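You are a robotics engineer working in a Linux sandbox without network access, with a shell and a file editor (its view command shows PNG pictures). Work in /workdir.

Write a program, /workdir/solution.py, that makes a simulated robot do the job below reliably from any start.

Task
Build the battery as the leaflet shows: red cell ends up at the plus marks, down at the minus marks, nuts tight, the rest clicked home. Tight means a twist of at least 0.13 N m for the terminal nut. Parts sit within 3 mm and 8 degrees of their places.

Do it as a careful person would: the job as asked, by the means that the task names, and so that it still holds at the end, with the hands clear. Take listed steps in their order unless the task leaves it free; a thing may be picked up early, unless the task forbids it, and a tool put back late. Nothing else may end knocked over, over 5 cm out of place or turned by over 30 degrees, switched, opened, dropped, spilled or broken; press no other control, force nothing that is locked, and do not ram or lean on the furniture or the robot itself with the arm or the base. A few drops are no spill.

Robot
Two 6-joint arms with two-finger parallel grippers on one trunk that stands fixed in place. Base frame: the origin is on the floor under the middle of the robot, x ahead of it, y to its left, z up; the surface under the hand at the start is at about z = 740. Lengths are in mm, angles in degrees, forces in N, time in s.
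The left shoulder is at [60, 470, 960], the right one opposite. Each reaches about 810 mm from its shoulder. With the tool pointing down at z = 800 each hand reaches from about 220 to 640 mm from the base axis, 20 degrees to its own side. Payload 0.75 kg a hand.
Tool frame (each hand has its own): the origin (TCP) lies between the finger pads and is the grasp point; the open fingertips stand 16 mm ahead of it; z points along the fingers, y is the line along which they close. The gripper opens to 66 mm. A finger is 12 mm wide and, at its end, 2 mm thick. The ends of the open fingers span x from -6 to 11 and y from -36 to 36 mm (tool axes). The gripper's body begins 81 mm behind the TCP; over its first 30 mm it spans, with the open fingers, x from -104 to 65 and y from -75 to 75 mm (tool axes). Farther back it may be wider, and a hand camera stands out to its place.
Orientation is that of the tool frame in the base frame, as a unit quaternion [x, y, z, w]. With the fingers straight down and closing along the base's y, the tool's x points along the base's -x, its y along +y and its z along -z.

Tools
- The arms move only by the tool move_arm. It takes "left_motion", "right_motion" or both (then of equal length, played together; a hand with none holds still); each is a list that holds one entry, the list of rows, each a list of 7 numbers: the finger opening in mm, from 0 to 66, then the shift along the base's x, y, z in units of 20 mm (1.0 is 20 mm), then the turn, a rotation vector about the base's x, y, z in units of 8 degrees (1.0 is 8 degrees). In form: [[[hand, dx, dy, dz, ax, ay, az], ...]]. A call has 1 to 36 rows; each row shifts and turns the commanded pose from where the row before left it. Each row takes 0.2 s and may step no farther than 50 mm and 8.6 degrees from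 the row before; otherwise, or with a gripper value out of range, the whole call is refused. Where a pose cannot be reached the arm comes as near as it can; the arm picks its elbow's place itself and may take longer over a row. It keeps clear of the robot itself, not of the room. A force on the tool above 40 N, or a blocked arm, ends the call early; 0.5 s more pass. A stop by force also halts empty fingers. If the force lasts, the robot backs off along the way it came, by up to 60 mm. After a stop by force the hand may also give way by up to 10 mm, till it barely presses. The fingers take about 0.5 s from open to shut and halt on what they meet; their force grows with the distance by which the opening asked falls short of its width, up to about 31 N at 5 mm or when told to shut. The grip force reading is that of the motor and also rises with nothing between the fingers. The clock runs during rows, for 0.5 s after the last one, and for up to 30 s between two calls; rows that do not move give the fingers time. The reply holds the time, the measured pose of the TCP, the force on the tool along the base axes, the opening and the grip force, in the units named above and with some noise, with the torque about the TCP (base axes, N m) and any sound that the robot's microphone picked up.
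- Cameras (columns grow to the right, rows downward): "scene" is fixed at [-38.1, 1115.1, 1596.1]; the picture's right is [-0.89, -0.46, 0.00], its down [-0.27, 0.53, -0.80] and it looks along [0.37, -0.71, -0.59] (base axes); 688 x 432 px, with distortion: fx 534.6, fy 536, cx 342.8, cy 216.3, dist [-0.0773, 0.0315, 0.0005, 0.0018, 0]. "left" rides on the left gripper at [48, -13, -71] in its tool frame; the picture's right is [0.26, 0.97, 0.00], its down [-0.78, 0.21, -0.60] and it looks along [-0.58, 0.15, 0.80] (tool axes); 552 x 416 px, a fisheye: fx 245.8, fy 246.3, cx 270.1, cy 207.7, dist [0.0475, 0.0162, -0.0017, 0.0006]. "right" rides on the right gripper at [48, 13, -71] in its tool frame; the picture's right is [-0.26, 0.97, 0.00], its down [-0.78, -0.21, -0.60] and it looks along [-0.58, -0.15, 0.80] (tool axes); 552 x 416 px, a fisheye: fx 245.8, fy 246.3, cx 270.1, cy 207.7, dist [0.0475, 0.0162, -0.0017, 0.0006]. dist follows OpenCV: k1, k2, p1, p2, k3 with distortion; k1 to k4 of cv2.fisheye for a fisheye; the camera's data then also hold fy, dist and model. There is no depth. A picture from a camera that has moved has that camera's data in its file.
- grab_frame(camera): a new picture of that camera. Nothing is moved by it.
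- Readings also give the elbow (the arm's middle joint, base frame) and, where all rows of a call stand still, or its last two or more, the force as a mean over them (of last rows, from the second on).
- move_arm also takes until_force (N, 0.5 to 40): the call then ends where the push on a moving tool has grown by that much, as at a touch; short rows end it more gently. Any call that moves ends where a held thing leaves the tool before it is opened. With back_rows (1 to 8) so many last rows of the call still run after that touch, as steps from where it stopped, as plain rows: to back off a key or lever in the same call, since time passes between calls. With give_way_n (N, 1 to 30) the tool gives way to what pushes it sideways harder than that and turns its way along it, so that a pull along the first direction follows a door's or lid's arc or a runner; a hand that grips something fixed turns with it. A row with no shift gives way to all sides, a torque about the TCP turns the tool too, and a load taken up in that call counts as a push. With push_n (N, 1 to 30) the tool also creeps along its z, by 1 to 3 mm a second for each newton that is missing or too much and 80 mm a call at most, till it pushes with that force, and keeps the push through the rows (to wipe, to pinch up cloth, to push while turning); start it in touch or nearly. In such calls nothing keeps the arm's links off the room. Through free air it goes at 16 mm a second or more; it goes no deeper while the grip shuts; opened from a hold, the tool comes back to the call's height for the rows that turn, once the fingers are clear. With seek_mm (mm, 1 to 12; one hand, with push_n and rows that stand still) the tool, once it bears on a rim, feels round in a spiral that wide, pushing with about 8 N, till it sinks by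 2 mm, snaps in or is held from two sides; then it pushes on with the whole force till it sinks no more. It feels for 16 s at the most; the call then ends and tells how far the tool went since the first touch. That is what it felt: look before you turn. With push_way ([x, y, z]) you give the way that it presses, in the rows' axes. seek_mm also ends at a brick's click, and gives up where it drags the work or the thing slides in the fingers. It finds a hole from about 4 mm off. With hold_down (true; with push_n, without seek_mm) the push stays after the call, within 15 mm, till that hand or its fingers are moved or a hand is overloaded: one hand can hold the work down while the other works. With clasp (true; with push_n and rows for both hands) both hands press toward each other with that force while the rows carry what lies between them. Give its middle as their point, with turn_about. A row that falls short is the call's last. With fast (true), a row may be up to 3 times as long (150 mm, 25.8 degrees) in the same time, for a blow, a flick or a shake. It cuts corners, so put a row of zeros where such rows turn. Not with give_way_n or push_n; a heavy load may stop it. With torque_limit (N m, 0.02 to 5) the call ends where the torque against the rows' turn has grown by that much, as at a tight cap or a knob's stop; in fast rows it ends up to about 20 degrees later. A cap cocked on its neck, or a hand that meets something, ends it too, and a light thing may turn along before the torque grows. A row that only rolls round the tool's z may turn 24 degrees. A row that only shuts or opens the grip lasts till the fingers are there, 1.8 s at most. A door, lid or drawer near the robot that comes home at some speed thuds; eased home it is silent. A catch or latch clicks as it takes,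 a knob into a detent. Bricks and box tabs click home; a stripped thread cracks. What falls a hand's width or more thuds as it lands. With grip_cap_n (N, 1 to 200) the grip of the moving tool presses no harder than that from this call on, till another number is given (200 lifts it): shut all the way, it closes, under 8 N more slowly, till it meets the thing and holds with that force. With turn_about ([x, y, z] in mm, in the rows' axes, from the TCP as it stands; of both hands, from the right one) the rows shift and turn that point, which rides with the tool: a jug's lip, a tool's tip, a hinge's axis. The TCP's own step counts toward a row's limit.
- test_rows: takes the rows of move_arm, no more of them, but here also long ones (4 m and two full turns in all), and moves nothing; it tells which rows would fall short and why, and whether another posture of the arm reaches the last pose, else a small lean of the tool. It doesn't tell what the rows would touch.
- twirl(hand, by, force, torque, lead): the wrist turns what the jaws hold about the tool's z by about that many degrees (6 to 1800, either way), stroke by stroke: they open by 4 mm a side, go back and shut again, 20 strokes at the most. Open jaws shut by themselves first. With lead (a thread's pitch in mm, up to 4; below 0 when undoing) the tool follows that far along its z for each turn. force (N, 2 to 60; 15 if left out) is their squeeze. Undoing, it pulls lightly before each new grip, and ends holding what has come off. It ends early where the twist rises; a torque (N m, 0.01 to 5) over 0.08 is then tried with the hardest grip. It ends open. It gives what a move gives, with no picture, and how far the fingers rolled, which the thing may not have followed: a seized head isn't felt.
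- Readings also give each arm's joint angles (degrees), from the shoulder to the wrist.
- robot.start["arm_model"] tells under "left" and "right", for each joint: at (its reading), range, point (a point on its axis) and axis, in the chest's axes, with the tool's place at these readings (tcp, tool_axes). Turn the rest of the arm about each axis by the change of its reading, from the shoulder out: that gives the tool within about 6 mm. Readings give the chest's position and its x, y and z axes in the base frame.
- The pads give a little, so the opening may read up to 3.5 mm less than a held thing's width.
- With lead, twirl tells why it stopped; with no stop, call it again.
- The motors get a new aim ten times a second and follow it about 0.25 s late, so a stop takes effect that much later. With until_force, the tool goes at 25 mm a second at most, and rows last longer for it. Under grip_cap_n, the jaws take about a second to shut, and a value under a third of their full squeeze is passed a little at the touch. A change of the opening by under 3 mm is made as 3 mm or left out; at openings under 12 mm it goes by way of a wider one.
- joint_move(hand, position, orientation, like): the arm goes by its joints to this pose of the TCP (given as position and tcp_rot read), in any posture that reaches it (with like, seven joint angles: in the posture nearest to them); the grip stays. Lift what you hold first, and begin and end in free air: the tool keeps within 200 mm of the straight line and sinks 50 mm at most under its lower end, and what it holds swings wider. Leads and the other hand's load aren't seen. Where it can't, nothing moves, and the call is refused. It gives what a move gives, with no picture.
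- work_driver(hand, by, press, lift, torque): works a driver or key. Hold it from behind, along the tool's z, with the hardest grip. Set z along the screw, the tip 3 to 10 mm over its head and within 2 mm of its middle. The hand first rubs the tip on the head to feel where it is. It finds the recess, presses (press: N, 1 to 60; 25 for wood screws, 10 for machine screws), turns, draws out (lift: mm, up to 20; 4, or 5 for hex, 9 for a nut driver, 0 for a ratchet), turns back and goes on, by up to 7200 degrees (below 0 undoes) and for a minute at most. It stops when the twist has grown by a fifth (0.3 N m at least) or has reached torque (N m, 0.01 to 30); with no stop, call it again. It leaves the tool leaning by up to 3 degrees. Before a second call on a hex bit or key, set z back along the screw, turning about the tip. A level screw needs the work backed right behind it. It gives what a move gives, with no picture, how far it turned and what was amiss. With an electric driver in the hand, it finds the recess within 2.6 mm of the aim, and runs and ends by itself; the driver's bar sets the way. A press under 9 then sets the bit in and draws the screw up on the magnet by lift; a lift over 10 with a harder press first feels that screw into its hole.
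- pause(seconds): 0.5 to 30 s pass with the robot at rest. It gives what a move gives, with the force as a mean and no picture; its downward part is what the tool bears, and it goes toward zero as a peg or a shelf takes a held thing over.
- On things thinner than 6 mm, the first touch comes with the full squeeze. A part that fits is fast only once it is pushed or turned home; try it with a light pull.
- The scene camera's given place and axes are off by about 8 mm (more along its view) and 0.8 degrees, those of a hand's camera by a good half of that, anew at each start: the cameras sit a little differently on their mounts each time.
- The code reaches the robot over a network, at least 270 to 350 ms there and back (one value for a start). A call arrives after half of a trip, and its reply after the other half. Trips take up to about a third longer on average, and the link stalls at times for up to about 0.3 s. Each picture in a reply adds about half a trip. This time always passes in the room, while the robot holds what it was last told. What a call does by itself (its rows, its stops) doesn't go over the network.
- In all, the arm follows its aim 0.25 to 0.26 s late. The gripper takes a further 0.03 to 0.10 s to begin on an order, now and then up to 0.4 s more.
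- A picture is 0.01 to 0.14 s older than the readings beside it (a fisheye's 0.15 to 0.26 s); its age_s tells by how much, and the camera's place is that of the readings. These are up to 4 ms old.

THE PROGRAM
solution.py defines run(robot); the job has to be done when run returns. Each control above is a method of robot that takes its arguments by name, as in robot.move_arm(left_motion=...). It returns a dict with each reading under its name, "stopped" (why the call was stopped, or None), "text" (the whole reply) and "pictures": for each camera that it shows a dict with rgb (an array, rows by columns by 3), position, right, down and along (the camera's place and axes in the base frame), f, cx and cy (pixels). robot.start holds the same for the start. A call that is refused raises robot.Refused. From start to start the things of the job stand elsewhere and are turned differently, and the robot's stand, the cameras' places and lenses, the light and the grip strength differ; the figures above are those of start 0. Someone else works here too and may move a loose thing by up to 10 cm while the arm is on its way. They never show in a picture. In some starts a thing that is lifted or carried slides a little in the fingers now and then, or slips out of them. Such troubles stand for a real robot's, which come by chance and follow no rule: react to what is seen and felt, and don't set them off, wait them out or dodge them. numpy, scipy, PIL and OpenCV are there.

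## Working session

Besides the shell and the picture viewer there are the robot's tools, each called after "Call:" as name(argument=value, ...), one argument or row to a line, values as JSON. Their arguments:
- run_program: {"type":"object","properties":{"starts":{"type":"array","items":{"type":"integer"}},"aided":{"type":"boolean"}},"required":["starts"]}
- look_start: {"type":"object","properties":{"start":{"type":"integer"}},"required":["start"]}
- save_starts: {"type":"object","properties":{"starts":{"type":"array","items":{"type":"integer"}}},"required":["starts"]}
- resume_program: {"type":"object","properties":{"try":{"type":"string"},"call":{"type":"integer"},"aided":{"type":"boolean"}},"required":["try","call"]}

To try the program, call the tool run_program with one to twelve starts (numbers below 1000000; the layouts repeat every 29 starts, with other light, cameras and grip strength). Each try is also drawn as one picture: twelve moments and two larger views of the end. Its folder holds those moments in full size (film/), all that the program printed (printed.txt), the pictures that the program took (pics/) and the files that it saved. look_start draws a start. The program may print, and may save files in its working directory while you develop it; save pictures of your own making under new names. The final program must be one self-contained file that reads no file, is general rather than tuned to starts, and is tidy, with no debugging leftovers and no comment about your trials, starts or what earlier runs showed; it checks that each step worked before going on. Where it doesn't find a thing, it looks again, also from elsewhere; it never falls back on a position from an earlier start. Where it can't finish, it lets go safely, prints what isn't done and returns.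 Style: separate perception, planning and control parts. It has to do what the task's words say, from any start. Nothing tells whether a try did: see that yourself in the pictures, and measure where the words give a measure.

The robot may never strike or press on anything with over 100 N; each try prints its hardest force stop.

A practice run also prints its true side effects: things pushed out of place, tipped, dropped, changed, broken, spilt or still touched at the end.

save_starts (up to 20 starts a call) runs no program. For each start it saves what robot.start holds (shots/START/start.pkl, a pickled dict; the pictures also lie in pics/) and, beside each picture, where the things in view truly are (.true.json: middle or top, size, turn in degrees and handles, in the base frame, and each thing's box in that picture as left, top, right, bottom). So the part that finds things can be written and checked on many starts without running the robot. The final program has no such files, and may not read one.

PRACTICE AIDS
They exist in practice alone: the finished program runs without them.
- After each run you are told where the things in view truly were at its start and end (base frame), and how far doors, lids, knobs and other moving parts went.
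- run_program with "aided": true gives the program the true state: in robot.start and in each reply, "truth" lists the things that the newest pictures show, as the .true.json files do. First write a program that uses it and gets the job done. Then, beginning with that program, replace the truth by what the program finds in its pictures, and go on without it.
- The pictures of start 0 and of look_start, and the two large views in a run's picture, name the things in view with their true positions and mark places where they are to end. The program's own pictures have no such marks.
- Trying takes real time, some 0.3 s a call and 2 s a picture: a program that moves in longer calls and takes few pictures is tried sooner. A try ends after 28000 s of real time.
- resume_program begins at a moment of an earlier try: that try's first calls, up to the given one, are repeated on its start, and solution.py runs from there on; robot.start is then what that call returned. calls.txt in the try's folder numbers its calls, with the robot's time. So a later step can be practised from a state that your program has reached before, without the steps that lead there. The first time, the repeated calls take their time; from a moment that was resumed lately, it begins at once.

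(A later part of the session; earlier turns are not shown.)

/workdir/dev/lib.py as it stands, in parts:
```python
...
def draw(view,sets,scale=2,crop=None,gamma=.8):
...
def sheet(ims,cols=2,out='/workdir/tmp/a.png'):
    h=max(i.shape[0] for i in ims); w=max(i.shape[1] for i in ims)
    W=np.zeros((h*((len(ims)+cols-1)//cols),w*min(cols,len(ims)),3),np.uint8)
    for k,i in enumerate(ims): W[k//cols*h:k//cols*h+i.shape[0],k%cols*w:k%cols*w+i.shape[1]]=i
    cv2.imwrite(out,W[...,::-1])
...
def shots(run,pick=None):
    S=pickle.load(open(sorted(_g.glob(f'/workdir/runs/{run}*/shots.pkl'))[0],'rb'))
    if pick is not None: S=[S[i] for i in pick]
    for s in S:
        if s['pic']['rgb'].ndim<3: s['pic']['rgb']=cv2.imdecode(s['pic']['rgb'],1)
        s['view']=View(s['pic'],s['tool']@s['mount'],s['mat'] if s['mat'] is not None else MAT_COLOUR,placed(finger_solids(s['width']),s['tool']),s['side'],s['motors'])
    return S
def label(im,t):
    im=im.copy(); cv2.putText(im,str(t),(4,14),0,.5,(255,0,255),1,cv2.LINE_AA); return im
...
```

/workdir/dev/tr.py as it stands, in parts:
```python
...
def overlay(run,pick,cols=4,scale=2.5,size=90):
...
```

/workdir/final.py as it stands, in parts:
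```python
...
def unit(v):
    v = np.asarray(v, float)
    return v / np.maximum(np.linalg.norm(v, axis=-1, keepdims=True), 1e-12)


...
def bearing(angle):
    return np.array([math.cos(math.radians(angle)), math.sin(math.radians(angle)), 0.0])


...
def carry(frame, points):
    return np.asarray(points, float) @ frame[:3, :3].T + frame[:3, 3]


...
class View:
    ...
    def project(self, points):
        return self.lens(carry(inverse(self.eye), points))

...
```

```bash
cd /workdir; cat src/70_skills.py
```

```text
# ======================================================================================
# CONTROL 2: going, looking, taking and putting down
# ======================================================================================

SURVEY = ((300, 470, 0), (300, 260, 0), (300, 40, 0), (520, 40, 25), (560, 250, 15), (560, 470, 10))
HOVER = 30.0
SEATED = 2.5


class Hands:
    """Both arms together with what is known of the scene."""

    def __init__(self, robot):
        self.rig, self.scene = Rig(robot), Scene()
        self.arms, self.failed = self.rig.arms, []
        self.housing_known, self.table_known, self.bumped = False, False, False

    def known_solids(self):
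        return (self.scene.assembly_solids() if self.housing_known else []) + self.scene.laid_solids()

    def holder(self):
        return next((arm for arm in self.arms.values() if arm.load), None)

    def room(self, own=()):
        own = [*own, footprint(self.scene.housing, 0)] if self.housing_known else own
        return Room(self.scene.table, self.known_solids(), own, self.failed)

    # ---- going

    def check_load(self, arm):
        if arm.load and arm.width < arm.load.width - 4:
            kind, arm.load, self.table_known = arm.load.kind, None, False
            raise Trouble(f"the {kind.name} slipped out of the {arm.side} hand")

    def move(self, arm, path, free=True):
        done = arm.follow(path, free)
        self.check_load(arm)
        if not done:
            raise Trouble(f"the {arm.side} hand was stopped")

    def rise(self, arm):
        """Goes straight up to the safe height, gently at first."""
        top = raised(arm.side, arm.tool, arm.outline)
        height = top[2, 3] - arm.tool[2, 3]
        if height > 4:
            path = arm.line_to(shifted(arm.tool, min(height, 35) * EZ), 12)
            self.move(arm, path if height < 35 else path[:-2] + straight_path(arm.side, path[-3], top, 30))
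        if arm.adrift:
            arm.sync()

    def travel(self, arm, target, opening=None, alone=True):
        if alone:
            self.park(self.arms[OTHER[arm.side]])
        self.rise(arm)
        if opening is not None:
            arm.opening = opening
        self.move(arm, plan_route(arm.side, arm.joints, target, arm.outline))

    def park(self, arm):
        if not arm.parked:
            self.travel(arm, pose([330, 400 * SIGN[arm.side], 975], DOWN), alone=False)
            arm.parked = True

    # ---- looking

    def look(self, arm):
        """A picture that is also kept for the map of the table."""
        view = arm.look()
        self.scene.table.glances.append(Glance(view, self.known_solids() + arm.load_solids()))
        return view

    def look_at(self, arm, target, before=(), distance=185.0):
        stance = plan_view(arm.side, arm.mount, arm.joints, target, arm.outline, self.known_solids(), before, distance)
        if stance.cost == math.inf:
            raise Trouble("a place is beyond the camera's reach")
        self.travel(arm, stance.tool, None if arm.load else OPEN)
        return self.look(arm)

    def nearest_arm(self, point):
        return min(self.arms.values(), key=lambda arm: norm(point - SHOULDER[arm.side]) + 25 * arm.parked)

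    def survey(self, arm, twist=0):
        """Looks all over this arm's side of the table."""
        for x, y, lean in SURVEY:
            at = np.array([x, y * SIGN[arm.side], 985.0])
            roll = wrap(twist + (150 * SIGN[arm.side] if x > 400 else 0), 330)
            rot = turn(EZ * heading(at - SHOULDER[arm.side])) @ turn(-EY * lean) @ DOWN @ turn(EZ * roll)
            self.travel(arm, pose(at, rot), None if arm.load else OPEN)
            self.look(arm)

    def learn_from(self, arm, fit):
        """Takes in a sighting of the housing; returns the housing's pose as this arm sees it now."""
        calibration, seen = self.scene.calibration, inverse(arm.tool) @ fit.pose
        off = offset_of(fit.pose, calibration.housing)
        if norm(off[:2]) > 2.5 + 2.5 * math.sqrt(calibration.doubt(arm.side)[0]):
            calibration.loosen(30)
        calibration.update(arm.side, arm.motors, seen, fit.covariance)
        trace("housing", arm.side, "%.2f" % fit.support, fit.found, off, "H", calibration.state[12:], "off", calibration.offsets(arm.side))
        for each in self.arms.values():
            each.offsets = calibration.offsets(each.side)
        for view in (glance.view for glance in self.scene.table.glances):
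            view.eye = forward(view.side, view.motors + calibration.offsets(view.side)) @ self.arms[view.side].mount
        return arm.tool @ seen

    def see_housing(self, arm, view, others=()):
        """The housing's pose in a view, searched for ever more widely; None if it does not show."""
        for reach, swing in ((0, 0), (30, 8), (110, 32)):
            fit = self.scene.fit_housing(view, reach, swing, arm.load_solids() + list(others))
            if fit.good(0.5, 50):
                return self.learn_from(arm, fit)
            trace("no housing", reach, fit.support, fit.found)
        return None

    def calibrate(self, arm, count):
        """Looks at the housing from several sides; tells how often it showed."""
        eyes, seen = [], 0
        for _ in range(count):
            try:
                view = self.look_at(arm, carry(self.scene.housing, DECK * EZ), eyes, 200)
            except Trouble:
                break
            eyes.append(view.eye)
            seen += self.see_housing(arm, view) is not None
        return seen

    def locate(self, kind, spot):
        """A part near a spot, fitted in two close views; None if there is none."""
        arm = self.nearest_arm(spot)
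        view = self.look_at(arm, np.array([*spot[:2], TABLE + kind.middle[2]]))
        blobs = [at for mark in kind.marks for _, at, _ in self.scene.table.glances[-1].spots(mark)]
        near = sorted((at for at in blobs if norm((at - spot)[:2]) < 20 + 0.6 * kind.radius), key=lambda at: norm(at - spot))
        fit = best_fit(find_part(view, kind, at) for at in near[:2] or [spot])
        trace_fit("look", kind, fit, view)
        if not fit.good(0.45):
            return None
        view = self.look_at(arm, carry(fit.pose, kind.middle), [view.eye])
        fit = max(refit(view, kind, fit), find_part(view, kind, carry(fit.pose, kind.middle), 6), key=lambda f: f.good())
        trace_fit("again", kind, fit, view)
        fit.pose = shifted(fit.pose, max(TABLE - kind.bottom(levelled(kind, fit)), 0) * EZ)
        return fit if fit.good() else None

    def locate_askew(self, seat):
        """A part that is on or near its seat, fitted in two close views; None if there is none."""
        frame = self.scene.housing @ seat.pose
        spot, eyes, fit = carry(frame, seat.kind.middle), [], None
        for _ in range(3):
            view = self.look_at(self.nearest_arm(spot), spot, eyes)
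            view.blinds += self.known_solids()
            eyes.append(view.eye)
            if fit and fit.good(0.5):
                fit = refit(view, seat.kind, fit)
                trace_fit("again", seat.kind, fit, view, None, offset_of(fit.pose, frame))
                if fit.good():
                    return fit
            fit = find_askew(view, seat, self.scene.housing)
            trace_fit("askew", seat.kind, fit, view, None, offset_of(fit.pose, frame))
        return None

    def feel_load(self, arm, view, others=()):
        """Measures how the part lies in the hand."""
        fit = fit_in_hand(view, arm.tool, arm.load, others)
        trace_fit("held", arm.load.kind, fit, view, arm, offset_of(fit.pose, arm.load.pose))
        if fit.good(0.6):
            arm.load = arm.load._replace(pose=fit.pose)
        return fit.good(0.6)

    def check_hold(self, arm):
        """Has a first look at a part that has just been taken."""
        view = self.look(arm)
        if arm.load.kind is NUT:
            arm.load = nut_way_up(view, arm.tool, arm.load)
        self.feel_load(arm, view)

    # ---- taking and putting down

    def close_on(self, arm, kind, frame, hold):
        """Shuts the fingers on a part, which they then centre and square between them."""
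        width = arm.grip(0)
        trace("grip", width, hold.width, offset_of(arm.tool, frame @ hold.tool))
        if not hold.width - 4 < width < 1.05 * hold.width + 2.5:
            arm.grip(hold.width + 12)
            raise Trouble(f"the fingers missed the {kind.name}")
        off = offset_of(frame @ hold.tool, arm.tool) * [1, 0, 1, 0, 1, 0]
        arm.load = Load(kind, nudge(off) @ inverse(hold.tool), width)

    def descend(self, arm, target, within=3.5):
        """Goes down to a pose among things; tells whether nothing held the hand up."""
        for beyond in (0, 2):
            self.move(arm, arm.line_to(shifted(target, -beyond * EZ), 10), False)
            if arm.tool[2, 3] < target[2, 3] + 2:
                break
        return arm.tool[2, 3] < target[2, 3] + within

    def come_over(self, arm, kind, fit, tool, opening):
        """Brings the fingers close over a pose that was planned for a part; returns the part's pose and that one anew."""
        before = levelled(kind, fit)
        self.travel(arm, shifted(tool, HOVER * EZ), opening)
        view = self.look(arm)
        view.blinds += self.known_solids()
        fit = refit(view, kind, fit)
        trace_fit("hover", kind, fit, view)
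        if not fit.good(0.5) or norm(carry(fit.pose, kind.middle) - carry(before, kind.middle)) > 9:
            self.table_known = False
            raise Trouble(f"the {kind.name} is no longer where it was")
        frame = levelled(kind, fit)
        target = frame @ inverse(before) @ tool
        floor = np.clip(kind.bottom(frame), TABLE - 3, TABLE + 5)
        target[2, 3] += max(floor + 0.5 - carry(target, hand_points(round(opening)))[:, 2].min(), 0)
        arm.settle(shifted(target, 18 * EZ), 1.2)
        return frame, target

    def take(self, kind, fit, stance):
        """Takes a part from the table and lifts it."""
        arm, planned = self.arms[stance.side], levelled(kind, fit)
        twin = min(kind.twins, key=lambda twin: norm(gap(planned @ twin @ stance.hold.tool, stance.tool)[1]))
        self.failed.append(stance.tool)
        frame, target = self.come_over(arm, kind, fit, stance.tool, stance.opening)
        if not self.descend(arm, target):
            raise Trouble(f"something is in the way at the {kind.name}")
        self.close_on(arm, kind, frame, stance.hold._replace(tool=twin @ stance.hold.tool))
        self.failed.pop()
        self.forget(kind, frame)
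        self.rise(arm)
        self.check_hold(arm)

    def forget(self, kind, frame, blobs=True):
        """A part leaves this place."""
        if blobs:
            self.scene.table.forget(kind, carry(frame, kind.middle), 4)
        self.scene.laid = [(other, at) for other, at in self.scene.laid if norm(gap(at, frame)[0]) > 15]

    def push(self, kind, fit, push):
        """Slides a part with the shut fingertips."""
        arm = self.arms[push.side]
        self.failed.append(push.tools[0])
        frame, start = self.come_over(arm, kind, fit, push.tools[0], 0)
        down = self.descend(arm, start, 1.5)
        trace("hooked", gap(start, arm.tool)[0], arm.force)
        if not down and kind is not SPACER:
            raise Trouble(f"something is in the way at the {kind.name}")
        path = [arm.joints] * 2
        for tool in push.tools[1:]:
            path += straight_path(arm.side, path[-1], start @ inverse(push.tools[0]) @ tool)
        arm.follow(path, False, 2, (0 if down else -4) * EZ)
        trace("pushed", gap(start, arm.tool)[0], arm.force)
        self.rise(arm)
        self.forget(kind, frame)

    def let_go(self, arm, opening):
        arm.grip(opening)
        arm.load = None

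    def put_down(self, arm, tool):
        """Sets the load on the table, at this pose of the tool."""
        self.travel(arm, shifted(tool, 20 * EZ))
        kind, frame = arm.load.kind, tool @ arm.load.pose
        if self.feel_load(arm, arm.look()) and norm(gap(tool @ arm.load.pose, frame)[1]) < 20:
            tool = frame @ inverse(arm.load.pose)
        tool = shifted(tool, (TABLE - carry(tool, arm.outline)[:, 2].min()) * EZ)
        if self.descend(arm, shifted(tool, -EZ), 1.5):
            self.descend(arm, shifted(tool, -4 * EZ))
        trace("down", gap(tool, arm.tool)[0], arm.force)
        if arm.tool[2, 3] > tool[2, 3] + 9 and not self.bumped:
            self.bumped, self.table_known = True, False
            raise Trouble(f"something lies under the {kind.name}")
        frame, self.bumped = arm.tool @ arm.load.pose, False
        arm.bear(0, rows=1)
        self.let_go(arm, arm.load.width + 11)
        if kind is HOUSING:
            self.scene.calibration.put_housing(frame, 5)
            self.housing_known = True
        else:
            self.scene.laid.append((kind, frame))
        self.rise(arm)

    def put_down_anywhere(self, arm):
        """Lowers the load from the parking place until it touches something, and lets go."""
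        self.park(arm)
        height = carry(arm.tool, arm.outline)[:, 2].min() - TABLE
        arm.follow(arm.line_to(shifted(arm.tool, -height * EZ), 10), False, until_force=20)
        self.let_go(arm, OPEN)
        self.rise(arm)

    def pass_over(self, giver, passing):
        """The other hand takes the load over in the air."""
        taker, kind, hold = self.arms[OTHER[giver.side]], giver.load.kind, passing.hold
        self.travel(giver, passing.frame @ inverse(giver.load.pose))
        self.feel_load(giver, giver.look())
        frame = giver.tool @ giver.load.pose
        self.travel(taker, frame @ hold.tool @ pose(-70 * EZ), hold.width + 14, alone=False)
        try:
            self.take_over(taker, giver, kind, frame, hold)
            self.let_go(giver, giver.load.width + 14)
        finally:
            empty = giver if taker.load else taker
            self.move(empty, empty.line_to(empty.tool @ pose(-70 * EZ), 20))
            self.park(empty)
        self.check_load(taker)
        self.check_hold(taker)

    def take_over(self, taker, giver, kind, frame, hold):
        for back in (40, 22):
            taker.settle(frame @ hold.tool @ pose(-back * EZ), 1.0, way=taker.tool[:3, 2])
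            self.check_load(giver)
            view = taker.look()
            view.blinds += placed(finger_solids(giver.width) + HAND_BODY, giver.tool)
            fit = fit_offered(view, kind, frame, taker.tool)
            trace_fit("offered", kind, fit, view, None, offset_of(fit.pose, frame))
            frame = fit.pose if fit.good(0.6) else frame
        taker.settle(frame @ hold.tool @ pose(-18 * EZ), 1.0, way=taker.tool[:3, 2])
        self.move(taker, taker.line_to(frame @ hold.tool, 10), False)
        self.close_on(taker, kind, frame, hold)

    # ---- parts in the housing

    def inspect(self, arm, seat):
        """How high above its seat a part stands, by up to three views; None if it is not there."""
        frame, eyes, heights = self.scene.housing @ seat.pose, [], []
        for _ in range(3):
            near = norm(gap(arm.tool, frame)[0]) < 170 and not eyes
            view = self.look(arm) if near else self.look_at(arm, carry(frame, seat.kind.middle), eyes, 165)
            eyes.append(view.eye)
            housing = self.see_housing(arm, view, placed(seat.kind.solids, frame))
            if housing is None and seat.kind is COVER:
                housing = self.scene.housing
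            if housing is not None:
                fit = self.scene.fit_in_seat(view, seat, housing)
                trace_fit("seated", seat.kind, fit, view, None, offset_of(fit.pose, housing @ seat.pose))
                if fit.good(0.4, 8):
                    heights.append(gap(housing @ seat.pose, fit.pose)[0][2])
                    if abs(heights[-1]) < SEATED - 0.7:
                        break
        return min(heights, key=abs, default=None)

    def press(self, seat, height, forces):
        """Presses on the top of a part in its seat, ever harder until it clicks; returns the arm that did."""
        corners = carry(seat.pose, seat.kind.corners)
        top = np.array([*seat.pose[:2, 3] + [0, 5.2 * (seat.kind is DISC)], corners[:, 2].max() + height])
        stance = plan_touch(carry(self.scene.housing, top + 4 * EZ), self.room())
        if stance.cost == math.inf:
            raise Trouble(f"the {seat.name} is out of reach")
        arm = self.arms[stance.side]
        self.travel(arm, shifted(stance.tool, HOVER * EZ), OPEN)
        housing = self.see_housing(arm, arm.look(), placed(seat.kind.solids, self.scene.housing @ seat.pose))
        target = tips_at(carry(self.scene.housing if housing is None else housing, top), stance.tool[:3, :3])
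        arm.grip(0)
        arm.settle(shifted(target, 5 * EZ), 0.7)
        self.descend(arm, shifted(target, (-2 - 6 * (seat.kind is SPACER)) * EZ))
        for force in forces:
            if not (self.rig.clicked or arm.adrift):
                arm.bear(force, rows=3)
                trace("press", force, carry(arm.tool, TIP) - carry(target, TIP), arm.force)
        arm.bear(0, rows=2)
        self.rise(arm)
        arm.grip(OPEN)
        return arm
```

```bash
cd /workdir; cat src/48_scene.py; cd dev; python -c "
import tr
tr.overlay('048_start99',[266,267,268,269,272,273,315,316,317,333,334,335],4,2.0,90)
"
```

```text
# ======================================================================================
# PERCEPTION 6: exact poses of parts on the table, in the hand and in the housing
# ======================================================================================

VIEW_SPREAD = np.diag([1.5, 1.5, 1.5, 0.7, 0.7, 0.7])**2
LENIENCE = 0.28


def best_starts(scans, count=8):
    return [start for _, start in sorted(scans, key=lambda scanned: -scanned[0])[:count]]


def fit_roughly(view, kind, start, shifts, turns):
    """Fits a part from a rough pose that may be off by so many mm and degrees about its middle."""
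    spread = spread_about(start, carry(start, kind.middle), shifts, turns)
    return fit_pose([(view, kind.shape)], start, spread, reaches=(8, 5, 3, 2))


def find_part(view, kind, spot, reach=16.0):
    """The best fit of a part around a spot of the table, however it rests."""
    step = 2.0 + kind.radius / 60
    shifts = grid(step, reach * EX, reach * EY)
    fits = []
    for rest, _ in kind.rests:
        period = 1 if kind.is_round and abs(rest[2, 2]) > 0.5 else 360
        period = 180 if period == 360 and len(kind.twins) == 2 and abs(rest[2, 2]) > 0.5 else period
        lifts = (0, 13) if kind.tilts or kind is NUT and period == 1 else (0,)
        frames = [flat_pose([*spot[:2], TABLE + lift], yaw) @ rest for lift in lifts
                  for yaw in np.arange(0, period, min(12, 350 / kind.radius))]
        starts = [scan(view, kind.shape, frames, shifts)[1]]
        if kind.tilts:
            middle = carry(starts[0], kind.middle)
            frames = [turned_about(starts[0], turn(bearing(way) * tilt), middle)
                      for way in range(0, 360, 45) for tilt in (10, 20)]
            starts.append(scan(view, kind.shape, frames, grid(2, 4 * EX, 4 * EY, 4 * EZ))[1])
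        tilt = 10 if kind.tilts else 2.5
        fits += [fit_roughly(view, kind, start, (10, 10, 8), (tilt, tilt, 10)) for start in starts]
    fit = best_fit(fits)
    if kind is HOUSING or fit.good(0.72):
        return fit
    leaning = find_leaning(view, kind, spot)
    return leaning if leaning.good(0.7) and leaning.merit > fit.merit + 0.08 else fit


def find_leaning(view, kind, spot, level=TABLE + 10, doubt=8):
    """The best fit of a part that has fallen and lies on or against something, at about this level."""
    if kind.is_round:
        rots = [turn(bearing(way) * tilt) for tilt in range(6, 180, 12)
                for way in np.arange(0, 360, 13 / math.sin(math.radians(tilt)))]
    else:
        tilts = [0 * EX] + [bearing(way) * 16 for way in range(0, 360, 60)]
        rots = [turn(tilt) @ turn(EZ * yaw) @ rest[:3, :3]
                for rest, _ in kind.rests for yaw in range(0, 360, 12) for tilt in tilts]
    reach, scans = doubt + 0.6 * min(kind.radius, 40), []
    shifts = grid(3, reach * EX, reach * EY)
    for rot in rots:
        height = level - ((kind.corners - kind.middle) @ rot[2]).min()
        middle = view.on_level([view.project(spot)], height)[0]
        scans.append(scan(view, kind.shape, [pose(middle - rot @ kind.middle, rot)], shifts))
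    return best_fit(fit_roughly(view, kind, start, (10, 10, 10), (10, 10, 10)) for start in best_starts(scans))


def find_askew(view, seat, housing):
    """The best fit of a part that sits askew on its seat or has fallen over there."""
    kind, frame, rise = seat.kind, housing @ seat.pose, max(seat.travel, 20)
    middle = carry(frame, kind.middle)
    tilts = [0 * EX] + [bearing(way) * tilt for way in range(0, 360, 45) for tilt in (8, 16)]
    frames = [turned_about(frame, turn(tilt) @ turn(EZ * yaw), middle)
              for tilt in tilts for yaw in ([0] if kind.is_round else range(-10, 11, 5))]
    shifts = grid(2.2, 11 * EX, 11 * EY, rise / 2 * EZ) + rise / 2 * EZ
    starts = best_starts(scan(view, kind.shape, [each], shifts) for each in frames)
    fits = [fit_roughly(view, kind, start, (6, 6, 8), (8, 8, 8)) for start in starts]
    if not kind.is_long:
        under = carry(housing, [*seat.pose[:2, 3], np.clip(seat.pose[2, 3], DECK, 76)])
        fits.append(find_leaning(view, kind, under + 8 * EZ, under[2], 18))
    return best_fit(fits)


def refit(view, kind, fit):
    """Takes one more view of a part that is thought to lie still."""
    start = scan(view, kind.shape, [fit.pose], grid(1.5, 6 * EX, 6 * EY))[1]
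    return fit_pose([(view, kind.shape)], start, fit.covariance + VIEW_SPREAD, fit.pose)


def levelled(kind, fit):
    """The pose set straight if the part seems to rest on a level surface."""
    frame, middle = fit.pose, carry(fit.pose, kind.middle)
    up = max((sign * axis for axis in frame[:3, :3].T for sign in (-1, 1)), key=lambda axis: axis[2])
    if kind.is_round and abs(frame[2, 2]) < 0.1:
        return turned_about(frame, turn_onto(frame[:3, 2], frame[:3, 2] * [1, 1, 0]), middle)
    return turned_about(frame, turn_onto(up, EZ), middle) if angle_between(up, EZ) < 5 else frame


def fit_in_hand(view, tool, load, others=()):
    """The pose of a held part in the tool's frame. Between the pads it can slide and swing, and it may sit askew."""
    shape, expect = load.kind.held_shape, tool @ load.pose

    def fit_from(start, shifts, turns):
        spread = spread_about(load.pose, TIP, shifts, turns)
        return fit_pose([(view, shape)], start, spread, expect, others=others, lenience=LENIENCE)

    def search(skews, swings, spread):
        frames = [tool @ turned_about(load.pose, turn(EX * skew) @ turn(EY * swing), TIP - 4 * EZ)
                  for skew in skews for swing in swings]
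        shifts = grid(1.2, 11 * tool[:3, 0], 11 * tool[:3, 2])
        starts = best_starts((scan(view, shape, [frame], shifts, others) for frame in frames), 4)
        return best_fit(fit_from(start, *spread) for start in starts)

    fit = fit_from(expect, (1.5, 0.3, 1.5), (1.0, 2.0, 0.8))
    for enough, skews, reach, spread in ((0.88, [0], 32, ((5, 0.4, 5), (1.5, 16, 1))),
                                         (0.7, [-15, -10, -5, 5, 10, 15], 12, ((4, 2, 4), (10, 8, 2))),
                                         (0.55, [0], 92, ((5, 0.4, 5), (1.5, 46, 1)))):
        if fit.merit < enough:
            other = search(skews, range(-reach, reach + 1, 4), spread)
            fit = other if other.good(0.7) and other.merit > fit.merit + 0.06 else fit
    fit.pose = inverse(tool) @ fit.pose
    return fit


def nut_way_up(view, tool, load):
    """The held nut the way up that it looks, if one of its ends shows: its top is plain, its foot has a collar."""
    flipped = load._replace(pose=turned_about(load.pose, turn(EY * 180), carry(load.pose, 9 * EZ)))
    sight = unit(carry(inverse(tool), view.eye[:3, 3]) - TIP)
    foot_shows, top_shows = sorted((load, flipped), key=lambda option: option.pose[:3, 2] @ sight)
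    if top_shows.pose[:3, 2] @ sight < 0.5:
        return load
    spokes = [[bearing(way) * radius + 14 * EZ for radius in np.arange(4.2, 8.1, 0.5)] for way in range(0, 360, 15)]
    pixels = view.project(carry(tool @ fit_in_hand(view, tool, top_shows).pose, spokes))
    unevenness = np.percentile(np.ptp(np.log(view.sample(pixels).sum(-1) + 20), axis=1), 65)
    return top_shows if unevenness < 0.3 else foot_shows


def fit_offered(view, kind, frame, tool):
    """The pose of a part that the other hand holds out in front of this tool."""
    start = scan(view, kind.held_shape, [frame], grid(1.2, 10 * tool[:3, 0], 10 * tool[:3, 1]))[1]
    return fit_pose([(view, kind.held_shape)], start, [3, 3, 3, 1.2, 1.2, 1.2], frame, lenience=LENIENCE)


class Scene:
    """What is known: the table, the motors' offsets, the housing's pose and the parts in it."""

    def __init__(self):
        self.table, self.calibration = Table(), Calibration()
        self.fitted, self.laid = [], []

    @property
    def housing(self):
        return self.calibration.housing

    def bodies(self):
        return [(HOUSING, pose())] + [(seat.kind, seat.pose) for seat in self.fitted]

    def assembly_solids(self):
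        return [solid for kind, frame in self.bodies() for solid in placed(kind.solids, self.housing @ frame)]

    def laid_solids(self):
        return [solid for kind, frame in self.laid for solid in placed(kind.solids, frame)]

    def assembly_shape(self, eye, also=()):
        bodies = self.bodies() + list(also)
        solids = [placed(kind.solids, frame) for kind, frame in bodies]
        edges = Edges()
        for index, (kind, frame) in enumerate(bodies):
            others = itertools.chain(*solids[:index], *solids[index + 1:])
            edges += kind.shape(carry(inverse(frame), eye)).moved(frame).unhidden(eye, others, 0.7)
        return edges

    def fit_housing(self, view, reach=0.0, swing=0.0, others=()):
        """Fits the housing with the parts in it, within so many mm and degrees of where it was."""
        start = self.housing
        if reach:
            frames = [start @ flat_pose((0, 0, 0), yaw) for yaw in np.arange(-swing, swing + 1, 4)]
            start = scan(view, self.assembly_shape, frames, grid(2.5, reach * EX, reach * EY), others)[1]
        shift, spin = np.sqrt(self.calibration.doubt(view.side)) + [2.0, 0.7]
        spread = [shift + 3, shift + 3, shift, spin, spin, spin + 3]
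        return fit_pose([(view, self.assembly_shape)], start, spread, reaches=(8, 5, 3, 2), others=others)

    def follow_housing(self, view, start, others):
        """Fits the housing where it was in the last picture or, failing that, a little aside."""
        sights = [(view, self.assembly_shape)]
        fit = fit_pose(sights, start, [1.5, 1.5, 1, 0.4, 0.4, 0.6], others=others)
        if fit.good(0.6, 25):
            return fit
        frames = [start @ flat_pose((0, 0, 0), yaw) for yaw in range(-6, 7, 2)]
        start = scan(view, self.assembly_shape, frames, grid(1.5, 9 * EX, 9 * EY), others)[1]
        moved = fit_pose(sights, start, [3, 3, 2, 0.4, 0.4, 2], reaches=(6, 3, 2), others=others)
        return moved if moved.support > fit.support + 0.15 else fit

    def fit_in_seat(self, view, seat, housing):
        """Fits a part in its seat or on its way into it."""
        frame = housing @ seat.pose
        others = [solid.moved(housing @ at) for kind, at in self.bodies() for solid in kind.solids]
        start = scan(view, seat.kind.shape, [frame], np.outer(np.arange(0, seat.travel + 2, 1.5), EZ), others)[1]
        fits = [fit_pose([(view, seat.kind.shape)], at, [0.5, 0.5, 4, 1.5, 1.5, 1], others=others) for at in (frame, start)]
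        return fits[1] if fits[1].merit > fits[0].merit + 0.1 else fits[0]
```

View /workdir/tmp/a.png

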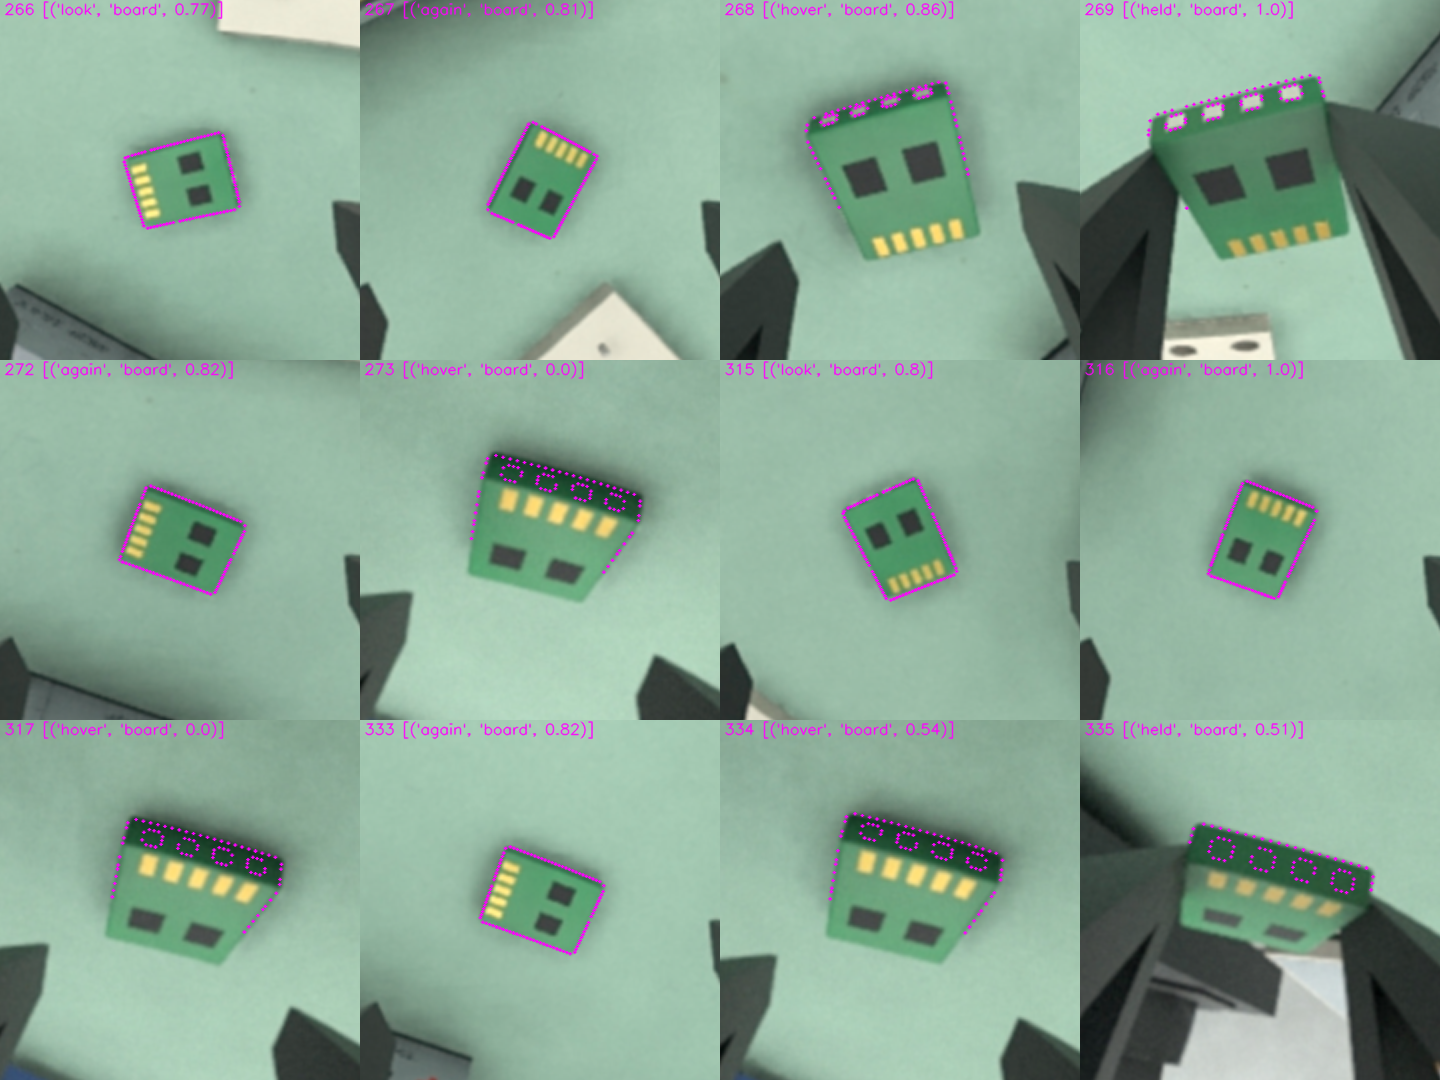

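```bash
cd /workdir/dev; cat > t_bface.py <<'EOF'
from lib import *
import tr, glob
ims=[]
for run in ['048_start100','048_start101','048_start102','048_start103','048_start105','048_start107','048_start108','048_start109','048_start110','048_start91','048_start97','048_start99']:
    S=pickle.load(open(f'/workdir/runs/{run}/shots.pkl','rb'))
    idx=[i for i,s in enumerate(S) if any(f[1]=='board' and f[0] in('look','again','held') for f in s.get('fits',[]))][:3]
    for i,s in zip(idx,shots(run,idx)):
        f=[f for f in s['fits'] if f[1]=='board'][0]; v=s['view']; F=f[2]
        t=[t for t in s['truth'] if 'board' in t['name']][0]
        e=v.eye[:3,3]-carry(F,21*EZ); side=unit(e)@bearing(t['yaw'])
        if abs(side)<0.3: continue
        c=np.clip(v.project(carry(F,21*EZ)),60,v.size-60)
        ims.append((side,label(draw(v,[],2,(c[0]-60,c[1]-60,c[0]+60,c[1]+60)),'%s %.2f'%(run[-3:],side))))
ims.sort(key=lambda x:x[0]); print(len(ims))
sheet([i for _,i in ims],6)
EOF
python t_bface.py
```

```text
7
```

View /workdir/tmp/a.png

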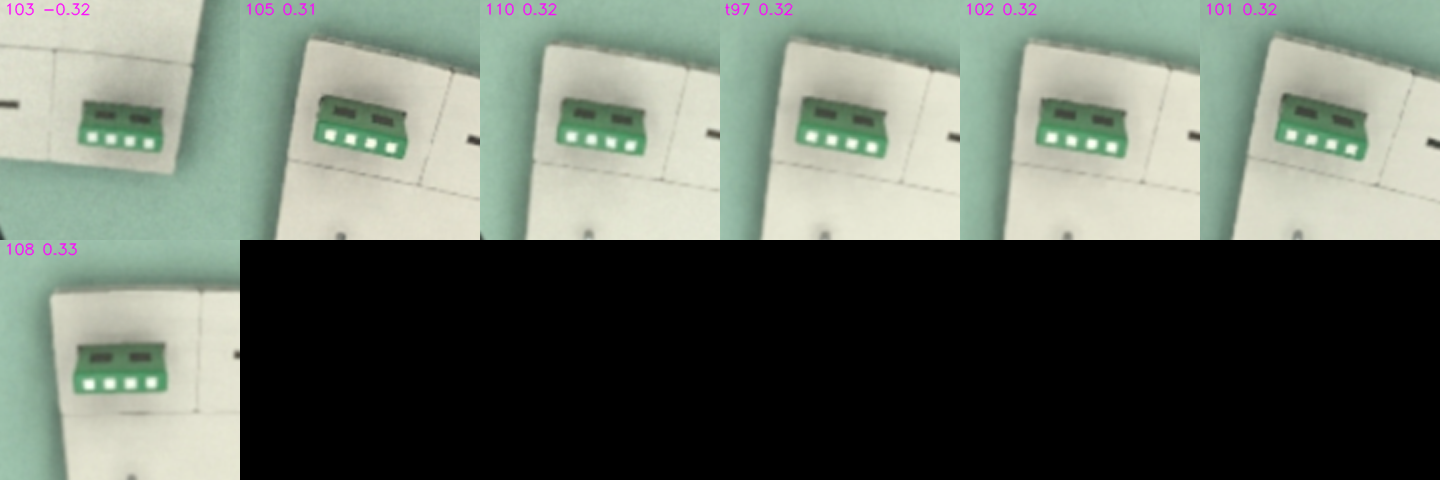

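```bash
cd /workdir; cat src/20_vision.py
```

```text
# ======================================================================================
# PERCEPTION 1: pictures, colours and edge fitting
# ======================================================================================

MAT_COLOUR = np.array([140.0, 180.0, 155.0], np.float32)
SWELL = 0.3

# hue from, hue to, least and most saturation, least and most brightness; the mat sets the white point
COLOURS = {
    "red": (-22, 12, 0.42, 1.1, 0.22, 9),
    "orange": (13, 36, 0.42, 1.1, 0.22, 9),
    "peach": (4, 34, 0.25, 1.1, 0.25, 9),
    "amber": (28, 52, 0.50, 1.1, 0.25, 9),
    "yellow": (38, 74, 0.42, 1.1, 0.20, 9),
    "green": (112, 154, 0.38, 1.1, 0.14, 9),
    "teal": (160, 196, 0.40, 1.1, 0.14, 9),
    "blue": (203, 245, 0.42, 1.1, 0.18, 9),
    "slate": (168, 290, 0.03, 0.30, 0.33, 0.85),
    "mat": (118, 162, 0.13, 0.36, 0.30, 9),
    "white": (-999, 999, -1, 0.17, 0.66, 9),
    "steel": (-999, 999, -1, 0.11, 0.42, 9),
    "dark": (-999, 999, -1, 1.1, -1, 0.30),
}


def ramp(x, edge, width):
    return np.clip((x - edge) / width + 0.5, 0, 1)


def hsv_of(rgb):
    flat = np.ascontiguousarray(rgb, np.float32).reshape(-1, 1, 3) / 255.0
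    hsv = cv2.cvtColor(flat, cv2.COLOR_RGB2HSV).reshape(rgb.shape)
    return np.where(hsv[..., 0] > 300, hsv[..., 0] - 360, hsv[..., 0]), hsv[..., 1], hsv[..., 2]


def likeness(hsv, colour):
    """How much (0 to 1) each pixel looks like the named colour."""
    hue, sat, val = hsv
    h0, h1, s0, s1, v0, v1 = COLOURS[colour]
    return (ramp(hue, h0, 8) * ramp(-hue, -h1, 8) * ramp(sat, s0, 0.14) * ramp(-sat, -s1, 0.1)
            * ramp(val, v0, 0.1) * ramp(-val, -v1, 0.16))


def shade(rgb, kind):
    """A value for each pixel that falls by 1 or more across a clear edge of this kind."""
    if kind in ("hole", "bright"):
        return np.log(rgb.sum(-1) + 20) * (-1.4 if kind == "hole" else 4.0)
    if kind == "warm":
        return 14 * (rgb[..., 0] - rgb[..., 1]) / (rgb.sum(-1) + 90)
    return -5 * hsv_of(rgb)[1] if kind == "pale" else likeness(hsv_of(rgb), kind)


def mat_colour(rgb):
    """The colour that the green mat has in a raw picture; None if little of it shows."""
    pixels = rgb[::4, ::4].reshape(-1, 3).astype(np.float32) + 1
    logs = np.log(pixels)
    a, b = logs[:, 1] - logs[:, 0], logs[:, 1] - logs[:, 2]
    green = (a + b > 0.17) & (a > 0) & (a < 0.6) & (b > -0.1) & (b < 0.35) & (pixels[:, 1] > 60)
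    counts, a_edges, b_edges = np.histogram2d(a[green], b[green], 40, ((0, 0.8), (-0.3, 0.5)))
    i, j = np.unravel_index(cv2.GaussianBlur(counts, (0, 0), 1.2).argmax(), counts.shape)
    mat = green & (np.abs(a - a_edges[i] - 0.01) < 0.06) & (np.abs(b - b_edges[j] - 0.01) < 0.06)
    return np.median(pixels[mat], 0) if mat.mean() > 0.08 else None


class View:
    """A colour-balanced picture, its lens, the camera's pose and the bodies that block its sight."""

    def __init__(self, picture, eye, mat, blinds=(), side=None, motors=None):
        self.eye, self.blinds, self.layers = eye, list(blinds), {}
        self.side, self.motors = side, motors
        self.rgb = cv2.GaussianBlur(picture["rgb"].astype(np.float32) * (MAT_COLOUR / mat), (0, 0), 0.6)
        self.focal = np.array([picture["f"], picture.get("fy", picture["f"])])
        self.centre = np.array([picture["cx"], picture["cy"]])
        self.dist = np.asarray(picture["dist"], float)
        self.fisheye = picture["model"] == "fisheye"
        self.size = np.array(self.rgb.shape[1::-1])

    def hsv(self):
        return hsv_of(self.rgb)

    def without_picture(self):
        bare = copy.copy(self)
        bare.rgb, bare.hsv, bare.layers = None, None, None
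        return bare

    def layer(self, kind):
        """A blurred map that is high on the inner side of edges of this kind."""
        if kind not in self.layers:
            raw = self.rgb / 100 if kind == "any" else shade(self.rgb, kind) * (1 if kind in COLOURS else 0.6)
            self.layers[kind] = cv2.GaussianBlur(raw.astype(np.float32), (0, 0), 1.2)
        return self.layers[kind]

    def lens(self, p):
        """Pixels of points given in the camera's frame."""
        k = self.dist
        if self.fisheye:
            radial = np.maximum(np.hypot(p[..., 0], p[..., 1]), 1e-9)
            angle = np.arctan2(radial, p[..., 2])
            a2 = np.minimum(angle * angle, 3.0)
            xy = p[..., :2] * (angle * (1 + a2 * (k[0] + a2 * (k[1] + a2 * (k[2] + a2 * k[3])))) / radial)[..., None]
        else:
            x, y = p[..., 0] / p[..., 2], p[..., 1] / p[..., 2]
            r2 = x * x + y * y
            swell = 1 + r2 * (k[0] + r2 * (k[1] + r2 * k[4]))
            xy = np.stack([x * swell + 2 * k[2] * x * y + k[3] * (r2 + 2 * x * x),
                           y * swell + k[2] * (r2 + 2 * y * y) + 2 * k[3] * x * y], -1)
        return xy * self.focal + self.centre

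    def project(self, points):
        return self.lens(carry(inverse(self.eye), points))

    def rays(self, pixels):
        """Unit directions, in the outer frame, of n x 2 pixels."""
        flat = ((np.asarray(pixels, float) - self.centre) / self.focal).reshape(-1, 1, 2)
        undo = cv2.fisheye.undistortPoints if self.fisheye else cv2.undistortPoints
        xy = undo(flat, np.eye(3), self.dist).reshape(-1, 2)
        return unit(np.column_stack([xy, np.ones(len(xy))])) @ self.eye[:3, :3].T

    def on_level(self, pixels, z):
        """Where the rays of these pixels meet the level plane at height z."""
        rays = self.rays(pixels)
        return self.eye[:3, 3] + rays * ((z - self.eye[2, 3]) / np.minimum(rays[:, 2:], -1e-3))

    def inside(self, pixels, border=4):
        within = ((pixels > border) & (pixels < self.size - 1 - border)).all(-1)
        if self.fisheye:
            within &= np.linalg.norm(pixels - self.size / 2, axis=-1) < 0.505 * self.size[0] - border
        return within

    def sees(self, points, others=(), margin=1.0):
        """Which points lie in the picture with nothing in front of them."""
        seen = self.inside(self.project(points))
        for solid in self.blinds + list(others):
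            seen &= ~solid.hides(self.eye[:3, 3], points, margin)
        return seen

    def sample(self, pixels, image=None):
        image = self.rgb if image is None else image
        flat = pixels.reshape(-1, 2).astype(np.float32)
        rows = np.concatenate([flat, np.zeros((512 - len(flat) % 512, 2), np.float32)]).reshape(-1, 512, 2)
        values = cv2.remap(image, rows, None, cv2.INTER_LINEAR, borderMode=cv2.BORDER_REPLICATE)
        return values.reshape(-1, *image.shape[2:])[:len(flat)].reshape(*pixels.shape[:-1], *image.shape[2:])


class Edges:
    """Points on a body's edges: place, direction along and across (outward), and the kind of contrast.

    A kind is the colour on the inner side; "hole" is darker inside, "bright" lighter, "pale" greyer,
    "warm" redder. A kind with a question mark is only preferred: a shiny face mirrors what is near it.
    """

    def __init__(self, points=None, along=None, across=None, kind="any"):
        self.points = np.zeros((0, 3)) if points is None else np.asarray(points, float)
        self.along = np.broadcast_to(np.zeros(3) if along is None else along, self.points.shape)
        self.across = np.broadcast_to(np.zeros(3) if across is None else across, self.points.shape)
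        self.kinds = np.broadcast_to(np.asarray(kind, "U8"), len(self.points))

    def __len__(self):
        return len(self.points)

    def __getitem__(self, keep):
        return Edges(self.points[keep], self.along[keep], self.across[keep], self.kinds[keep])

    def __add__(self, other):
        return Edges(*(np.concatenate([getattr(self, name), getattr(other, name)])
                       for name in ("points", "along", "across", "kinds")))

    def moved(self, frame):
        rot = frame[:3, :3].T
        return Edges(carry(frame, self.points), self.along @ rot, self.across @ rot, self.kinds)

    def unhidden(self, eye, solids, margin=-0.4):
        keep = np.ones(len(self), bool)
        for solid in solids:
            keep &= ~solid.hides(eye, self.points, margin)
        return self[keep]

    def in_picture(self, view):
        """Pixels and outward pixel normals of edges given in the view's outer frame."""
        pixels = view.project(self.points)
        along = unit(view.project(self.points + 0.1 * self.along) - pixels)
        normals = along[:, ::-1] * [1, -1]
        outward = ((view.project(self.points + 0.1 * self.across) - pixels) * normals).sum(1)
        return pixels, normals * np.where(outward < 0, -1, 1)[:, None]


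def line_edges(a, b, across, kind, spacing=2.0):
    a, b = np.asarray(a, float), np.asarray(b, float)
    count = max(2, int(norm(b - a) / spacing))
    shares = (np.arange(count) + 1.0) / (count + 1)
    return Edges(a + shares[:, None] * (b - a), unit(b - a), unit(across), kind)


def ring_edges(centre, radius, kind, count=24, inward=False):
    angles = (np.arange(count) + 0.5) * 2 * np.pi / count
    out = np.column_stack([np.cos(angles), np.sin(angles), np.zeros(count)])
    return Edges(centre + radius * out, np.cross(EZ, out), -out if inward else out, kind)


def frame_edges(xs, ys, z, kind, spacing=2.0):
    """The four sides of a level rectangle."""
    edges = Edges()
    for end, sign in ((0, -1), (1, 1)):
        edges += line_edges([xs[end], ys[0], z], [xs[end], ys[1], z], sign * EX, kind, spacing)
        edges += line_edges([xs[0], ys[end], z], [xs[1], ys[end], z], sign * EY, kind, spacing)
    return edges


def rod_sides(eye, x, y, radius, zs, kind, spacing=2.0):
    """The two straight outlines of an upright cylinder, as seen from eye."""
    to_eye = np.array([eye[0] - x, eye[1] - y, 0.0])
    edges = Edges()
    if norm(to_eye) > radius * 1.3:
        for sign in (-1, 1):
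            out = bearing(heading(to_eye) + sign * math.degrees(math.acos(radius / norm(to_eye))))
            foot = np.array([x, y, 0.0]) + radius * out
            edges += line_edges(foot + zs[0] * EZ, foot + zs[1] * EZ, out, kind, spacing)
    return edges


def rod_rim(eye, centre, radius, up, kind, count=24, near_kind=None):
    """The rim of an upright cylinder's end (up: 1 top, -1 bottom) where it is outline, else as near_kind."""
    ring = ring_edges(np.asarray(centre, float), radius, kind, count)
    facing = (unit(eye - ring.points) * ring.across).sum(1)
    if (eye[2] - centre[2]) * up > 0:
        edges = ring[facing < 0.03]
        if near_kind:
            edges += ring_edges(np.asarray(centre, float), radius, near_kind, count)[facing > 0.12]
        return edges
    return Edges(ring.points, ring.along, ring.across + up * EZ, kind)[facing > 0.03]


def rod_edges(eye, radius, zs, kind, count=24, near_kind=None):
    """The whole outline of a cylinder round the z axis."""
    return (rod_sides(eye, 0, 0, radius, zs, kind) + rod_rim(eye, zs[0] * EZ, radius, -1, kind, count, near_kind)
            + rod_rim(eye, zs[1] * EZ, radius, 1, kind, count, near_kind))


def bore_edges(eye, x, y, radius, zs, kind, count=18):
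    """The outline of what shows through a round hole."""
    edges = Edges()
    for z, other in (zs, zs[::-1]):
        ring = ring_edges(np.array([x, y, z]), radius, kind, count, inward=True)
        through = ring.points + (eye - ring.points) * (other - z) / (eye[2] - z + 1e-6)
        edges += ring[np.hypot(through[:, 0] - x, through[:, 1] - y) < radius + 0.1]
    return edges


def box_edges(eye, xs, ys, zs, kind, crease=None, spacing=2.0):
    """The outline of a box as seen from eye; with crease, also the edges between two visible faces."""
    limits = np.array([xs, ys, zs], float)
    faces = {(axis, end): (eye[axis] - limits[axis, end]) * (2 * end - 1) for axis in range(3) for end in (0, 1)}
    edges = Edges()
    for first, second in itertools.combinations(faces, 2):
        shown = int(faces[first] > 0) + int(faces[second] > 0)
        if first[0] == second[0] or not shown or (shown == 2 and not crease):
            continue
        if shown == 2 and min(faces[first], faces[second]) < 0.15 * norm(eye - limits.mean(1)):
            continue
        ends, across = limits.T.copy(), np.zeros(3)
        for axis, end in (first, second):
            ends[:, axis], across[axis] = limits[axis, end], 2 * end - 1
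        if shown == 2:
            across[second[0]] = 0
        edges += line_edges(*ends, across, kind if shown == 1 else crease, spacing)
    return edges


def contrast(inner, outer, kinds):
    """How well (0 to 1) the colours on the two sides of each edge suit its kind."""
    suits = np.ones(inner.shape[:-1], np.float32)
    for kind in np.unique(kinds[kinds != "any"]):
        rows, name = kinds == kind, kind.rstrip("?")
        suits[rows] = np.clip(shade(inner[rows], name) - shade(outer[rows], name), 0 if name == kind else 0.5, 1)
    return suits


def search_edges(view, pixels, normals, kinds, reach, lenience):
    """Along each normal, the offset in pixels of the best suited edge, and how sure it is (0 to 1)."""
    offsets = np.arange(-2 * reach - 4, 2 * reach + 4.5) / 2
    line = pixels[:, None] + offsets[None, :, None] * normals[:, None]
    sideways = (normals[:, ::-1] * [1, -1])[:, None]
    profile = sum(view.sample(line + step * sideways) for step in (-1.2, 0, 1.2)) / 3
    slope = np.linalg.norm(profile[:, 5:-3] - profile[:, 3:-5], axis=-1)
    offsets = offsets[4:-4]
    sure = np.maximum(contrast(profile[:, :-8], profile[:, 8:], kinds), lenience) * slope / (slope + 8)
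    peak = np.zeros_like(sure, bool)
    peak[:, 1:-1] = (slope[:, 1:-1] >= slope[:, :-2]) & (slope[:, 1:-1] > slope[:, 2:])
    merit = sure * peak * np.sqrt(slope) * np.exp(-0.5 * (offsets / (0.8 * reach + 0.5))**2)
    best = np.clip(merit.argmax(1), 1, len(offsets) - 2)
    rows = np.arange(len(best))
    before, at, after = (slope[rows, best + k] for k in (-1, 0, 1))
    fine = np.clip(0.5 * (before - after) / np.minimum(before - 2 * at + after, -1e-6), -0.5, 0.5)
    return offsets[best] + 0.5 * fine, (sure * peak)[rows, best]


class Fit:
    """A fitted pose, its covariance in its own frame, and how sure each of the expected edges is there."""

    def __init__(self, frame, covariance, sure=(0.0,)):
        self.pose, self.covariance, self.found = frame, covariance, int(np.count_nonzero(sure))
        self.expected, self.support = len(sure), self.found / len(sure)
        self.merit = 0.5 * (self.support + float(np.mean(sure))) + 0.0015 * min(self.found, 80)

    def good(self, support=0.55, found=12):
        return self.support >= support and self.found >= found


def best_fit(fits):
    return max(fits, key=lambda fit: fit.merit)


def visible_edges(view, shape, frame, others=()):
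    """The edges of a shape at this pose that the view should show, in the shape's own frame.

    Edges that run away from the eye are thinned out as much as they look shortened.
    """
    eye = carry(inverse(frame), view.eye[:3, 3])
    edges = shape(eye)
    lengths = np.linalg.norm(np.cross(edges.along, unit(edges.points - eye)), axis=1)
    edges = edges[np.diff(np.round(np.cumsum(lengths)), prepend=0) > 0]
    return edges[view.sees(carry(frame, edges.points), others)] if len(edges) else edges


def scan(view, shape, frames, shifts, others=()):
    """Tries each pose at each shift; returns the best score and pose."""
    best = (-1.0, frames[0])
    for frame in frames:
        edges = visible_edges(view, shape, frame, others)
        if len(edges) < 6:
            continue
        edges = edges[np.linspace(0, len(edges) - 1, min(len(edges), 90)).astype(int)].moved(frame)
        normals = edges.in_picture(view)[1]
        pixels = view.project(edges.points[None] + shifts[:, None])
        score = np.zeros(len(shifts))
        for kind in np.unique(edges.kinds):
            rows, layer = edges.kinds == kind, view.layer(kind.rstrip("?"))
            step = (view.sample(pixels[:, rows] - 2.2 * normals[rows], layer)
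                    - view.sample(pixels[:, rows] + 2.2 * normals[rows], layer))
            step = np.minimum(np.linalg.norm(step, axis=-1), 0.4) if kind == "any" else np.clip(step, -0.4, 0.8)
            score += step.sum(1) / (len(edges) + 20)
        if score.max() > best[0]:
            best = (float(score.max()), shifted(frame, shifts[score.argmax()]))
    return best


def grid(step, *reaches):
    """Shifts on a regular grid; each reach is a vector out to the grid's border."""
    spans = [np.linspace(-1, 1, 2 * int(math.ceil(norm(reach) / step)) + 1) for reach in reaches]
    return np.array(list(itertools.product(*spans))) @ np.array(reaches, float)


def fit_pose(sights, start, spread, expect=None, reaches=(5, 3, 2), others=(), lenience=0.0):
    """Moves a body from start until its edges lie on those of the pictures.

    sights lists (view, shape) pairs. spread holds the six deviations, or the covariance, of the
    pose that is expected (start, unless given), in the body's own frame. Blur makes light things
    look a little larger or smaller; that swell is fitted along with the pose. With lenience, edges
    of the wrong colours count a little as well.
    """
    expect = start if expect is None else expect
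    spread = np.asarray(spread, float)
    prior = np.eye(7) / SWELL**2
    prior[:6, :6] = np.linalg.inv(spread if spread.ndim == 2 else np.diag(spread**2))
    frame, swell = start, 0.0
    for reach in reaches:
        marks = []
        for view, shape in sights:
            edges = visible_edges(view, shape, frame, others)
            if len(edges):
                pixels, normals = edges.moved(frame).in_picture(view)
                offset, sure = search_edges(view, pixels, normals, edges.kinds, reach, lenience)
                marks.append((view, edges, pixels + offset[:, None] * normals, normals, sure * (sure > 0.2)))
        if not marks:
            return Fit(frame, np.linalg.inv(prior)[:6, :6])
        sure = np.concatenate([mark[4] for mark in marks])
        kinds = np.concatenate([mark[1].kinds for mark in marks])
        swells = np.where(np.isin(kinds, ("hole", "dark", "dark?")), -1.0, kinds != "any")

        def misses(trial):
            return swell * swells + np.concatenate([((view.project(carry(trial, edges.points)) - at) * normals).sum(1)
                                                    for view, edges, at, normals, _ in marks])

        miss = misses(frame)
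        slopes = np.column_stack([(misses(frame @ nudge(0.05 * axis)) - miss) / 0.05 for axis in np.eye(6)] + [swells])
        for scale in (0.6, 0.4, 0.3, 0.25):
            weights = sure / (1 + (miss / (scale * reach))**2)**2 / 0.7**2
            normal = slopes.T @ (weights[:, None] * slopes) + prior
            step = -np.linalg.solve(normal, slopes.T @ (weights * miss) + prior @ np.r_[offset_of(frame, expect), swell])
            frame, swell = frame @ nudge(step[:6]), swell + step[6]
            miss = misses(frame)
    return Fit(frame, np.linalg.inv(normal)[:6, :6], sure * (np.abs(miss) < 1.2))
```

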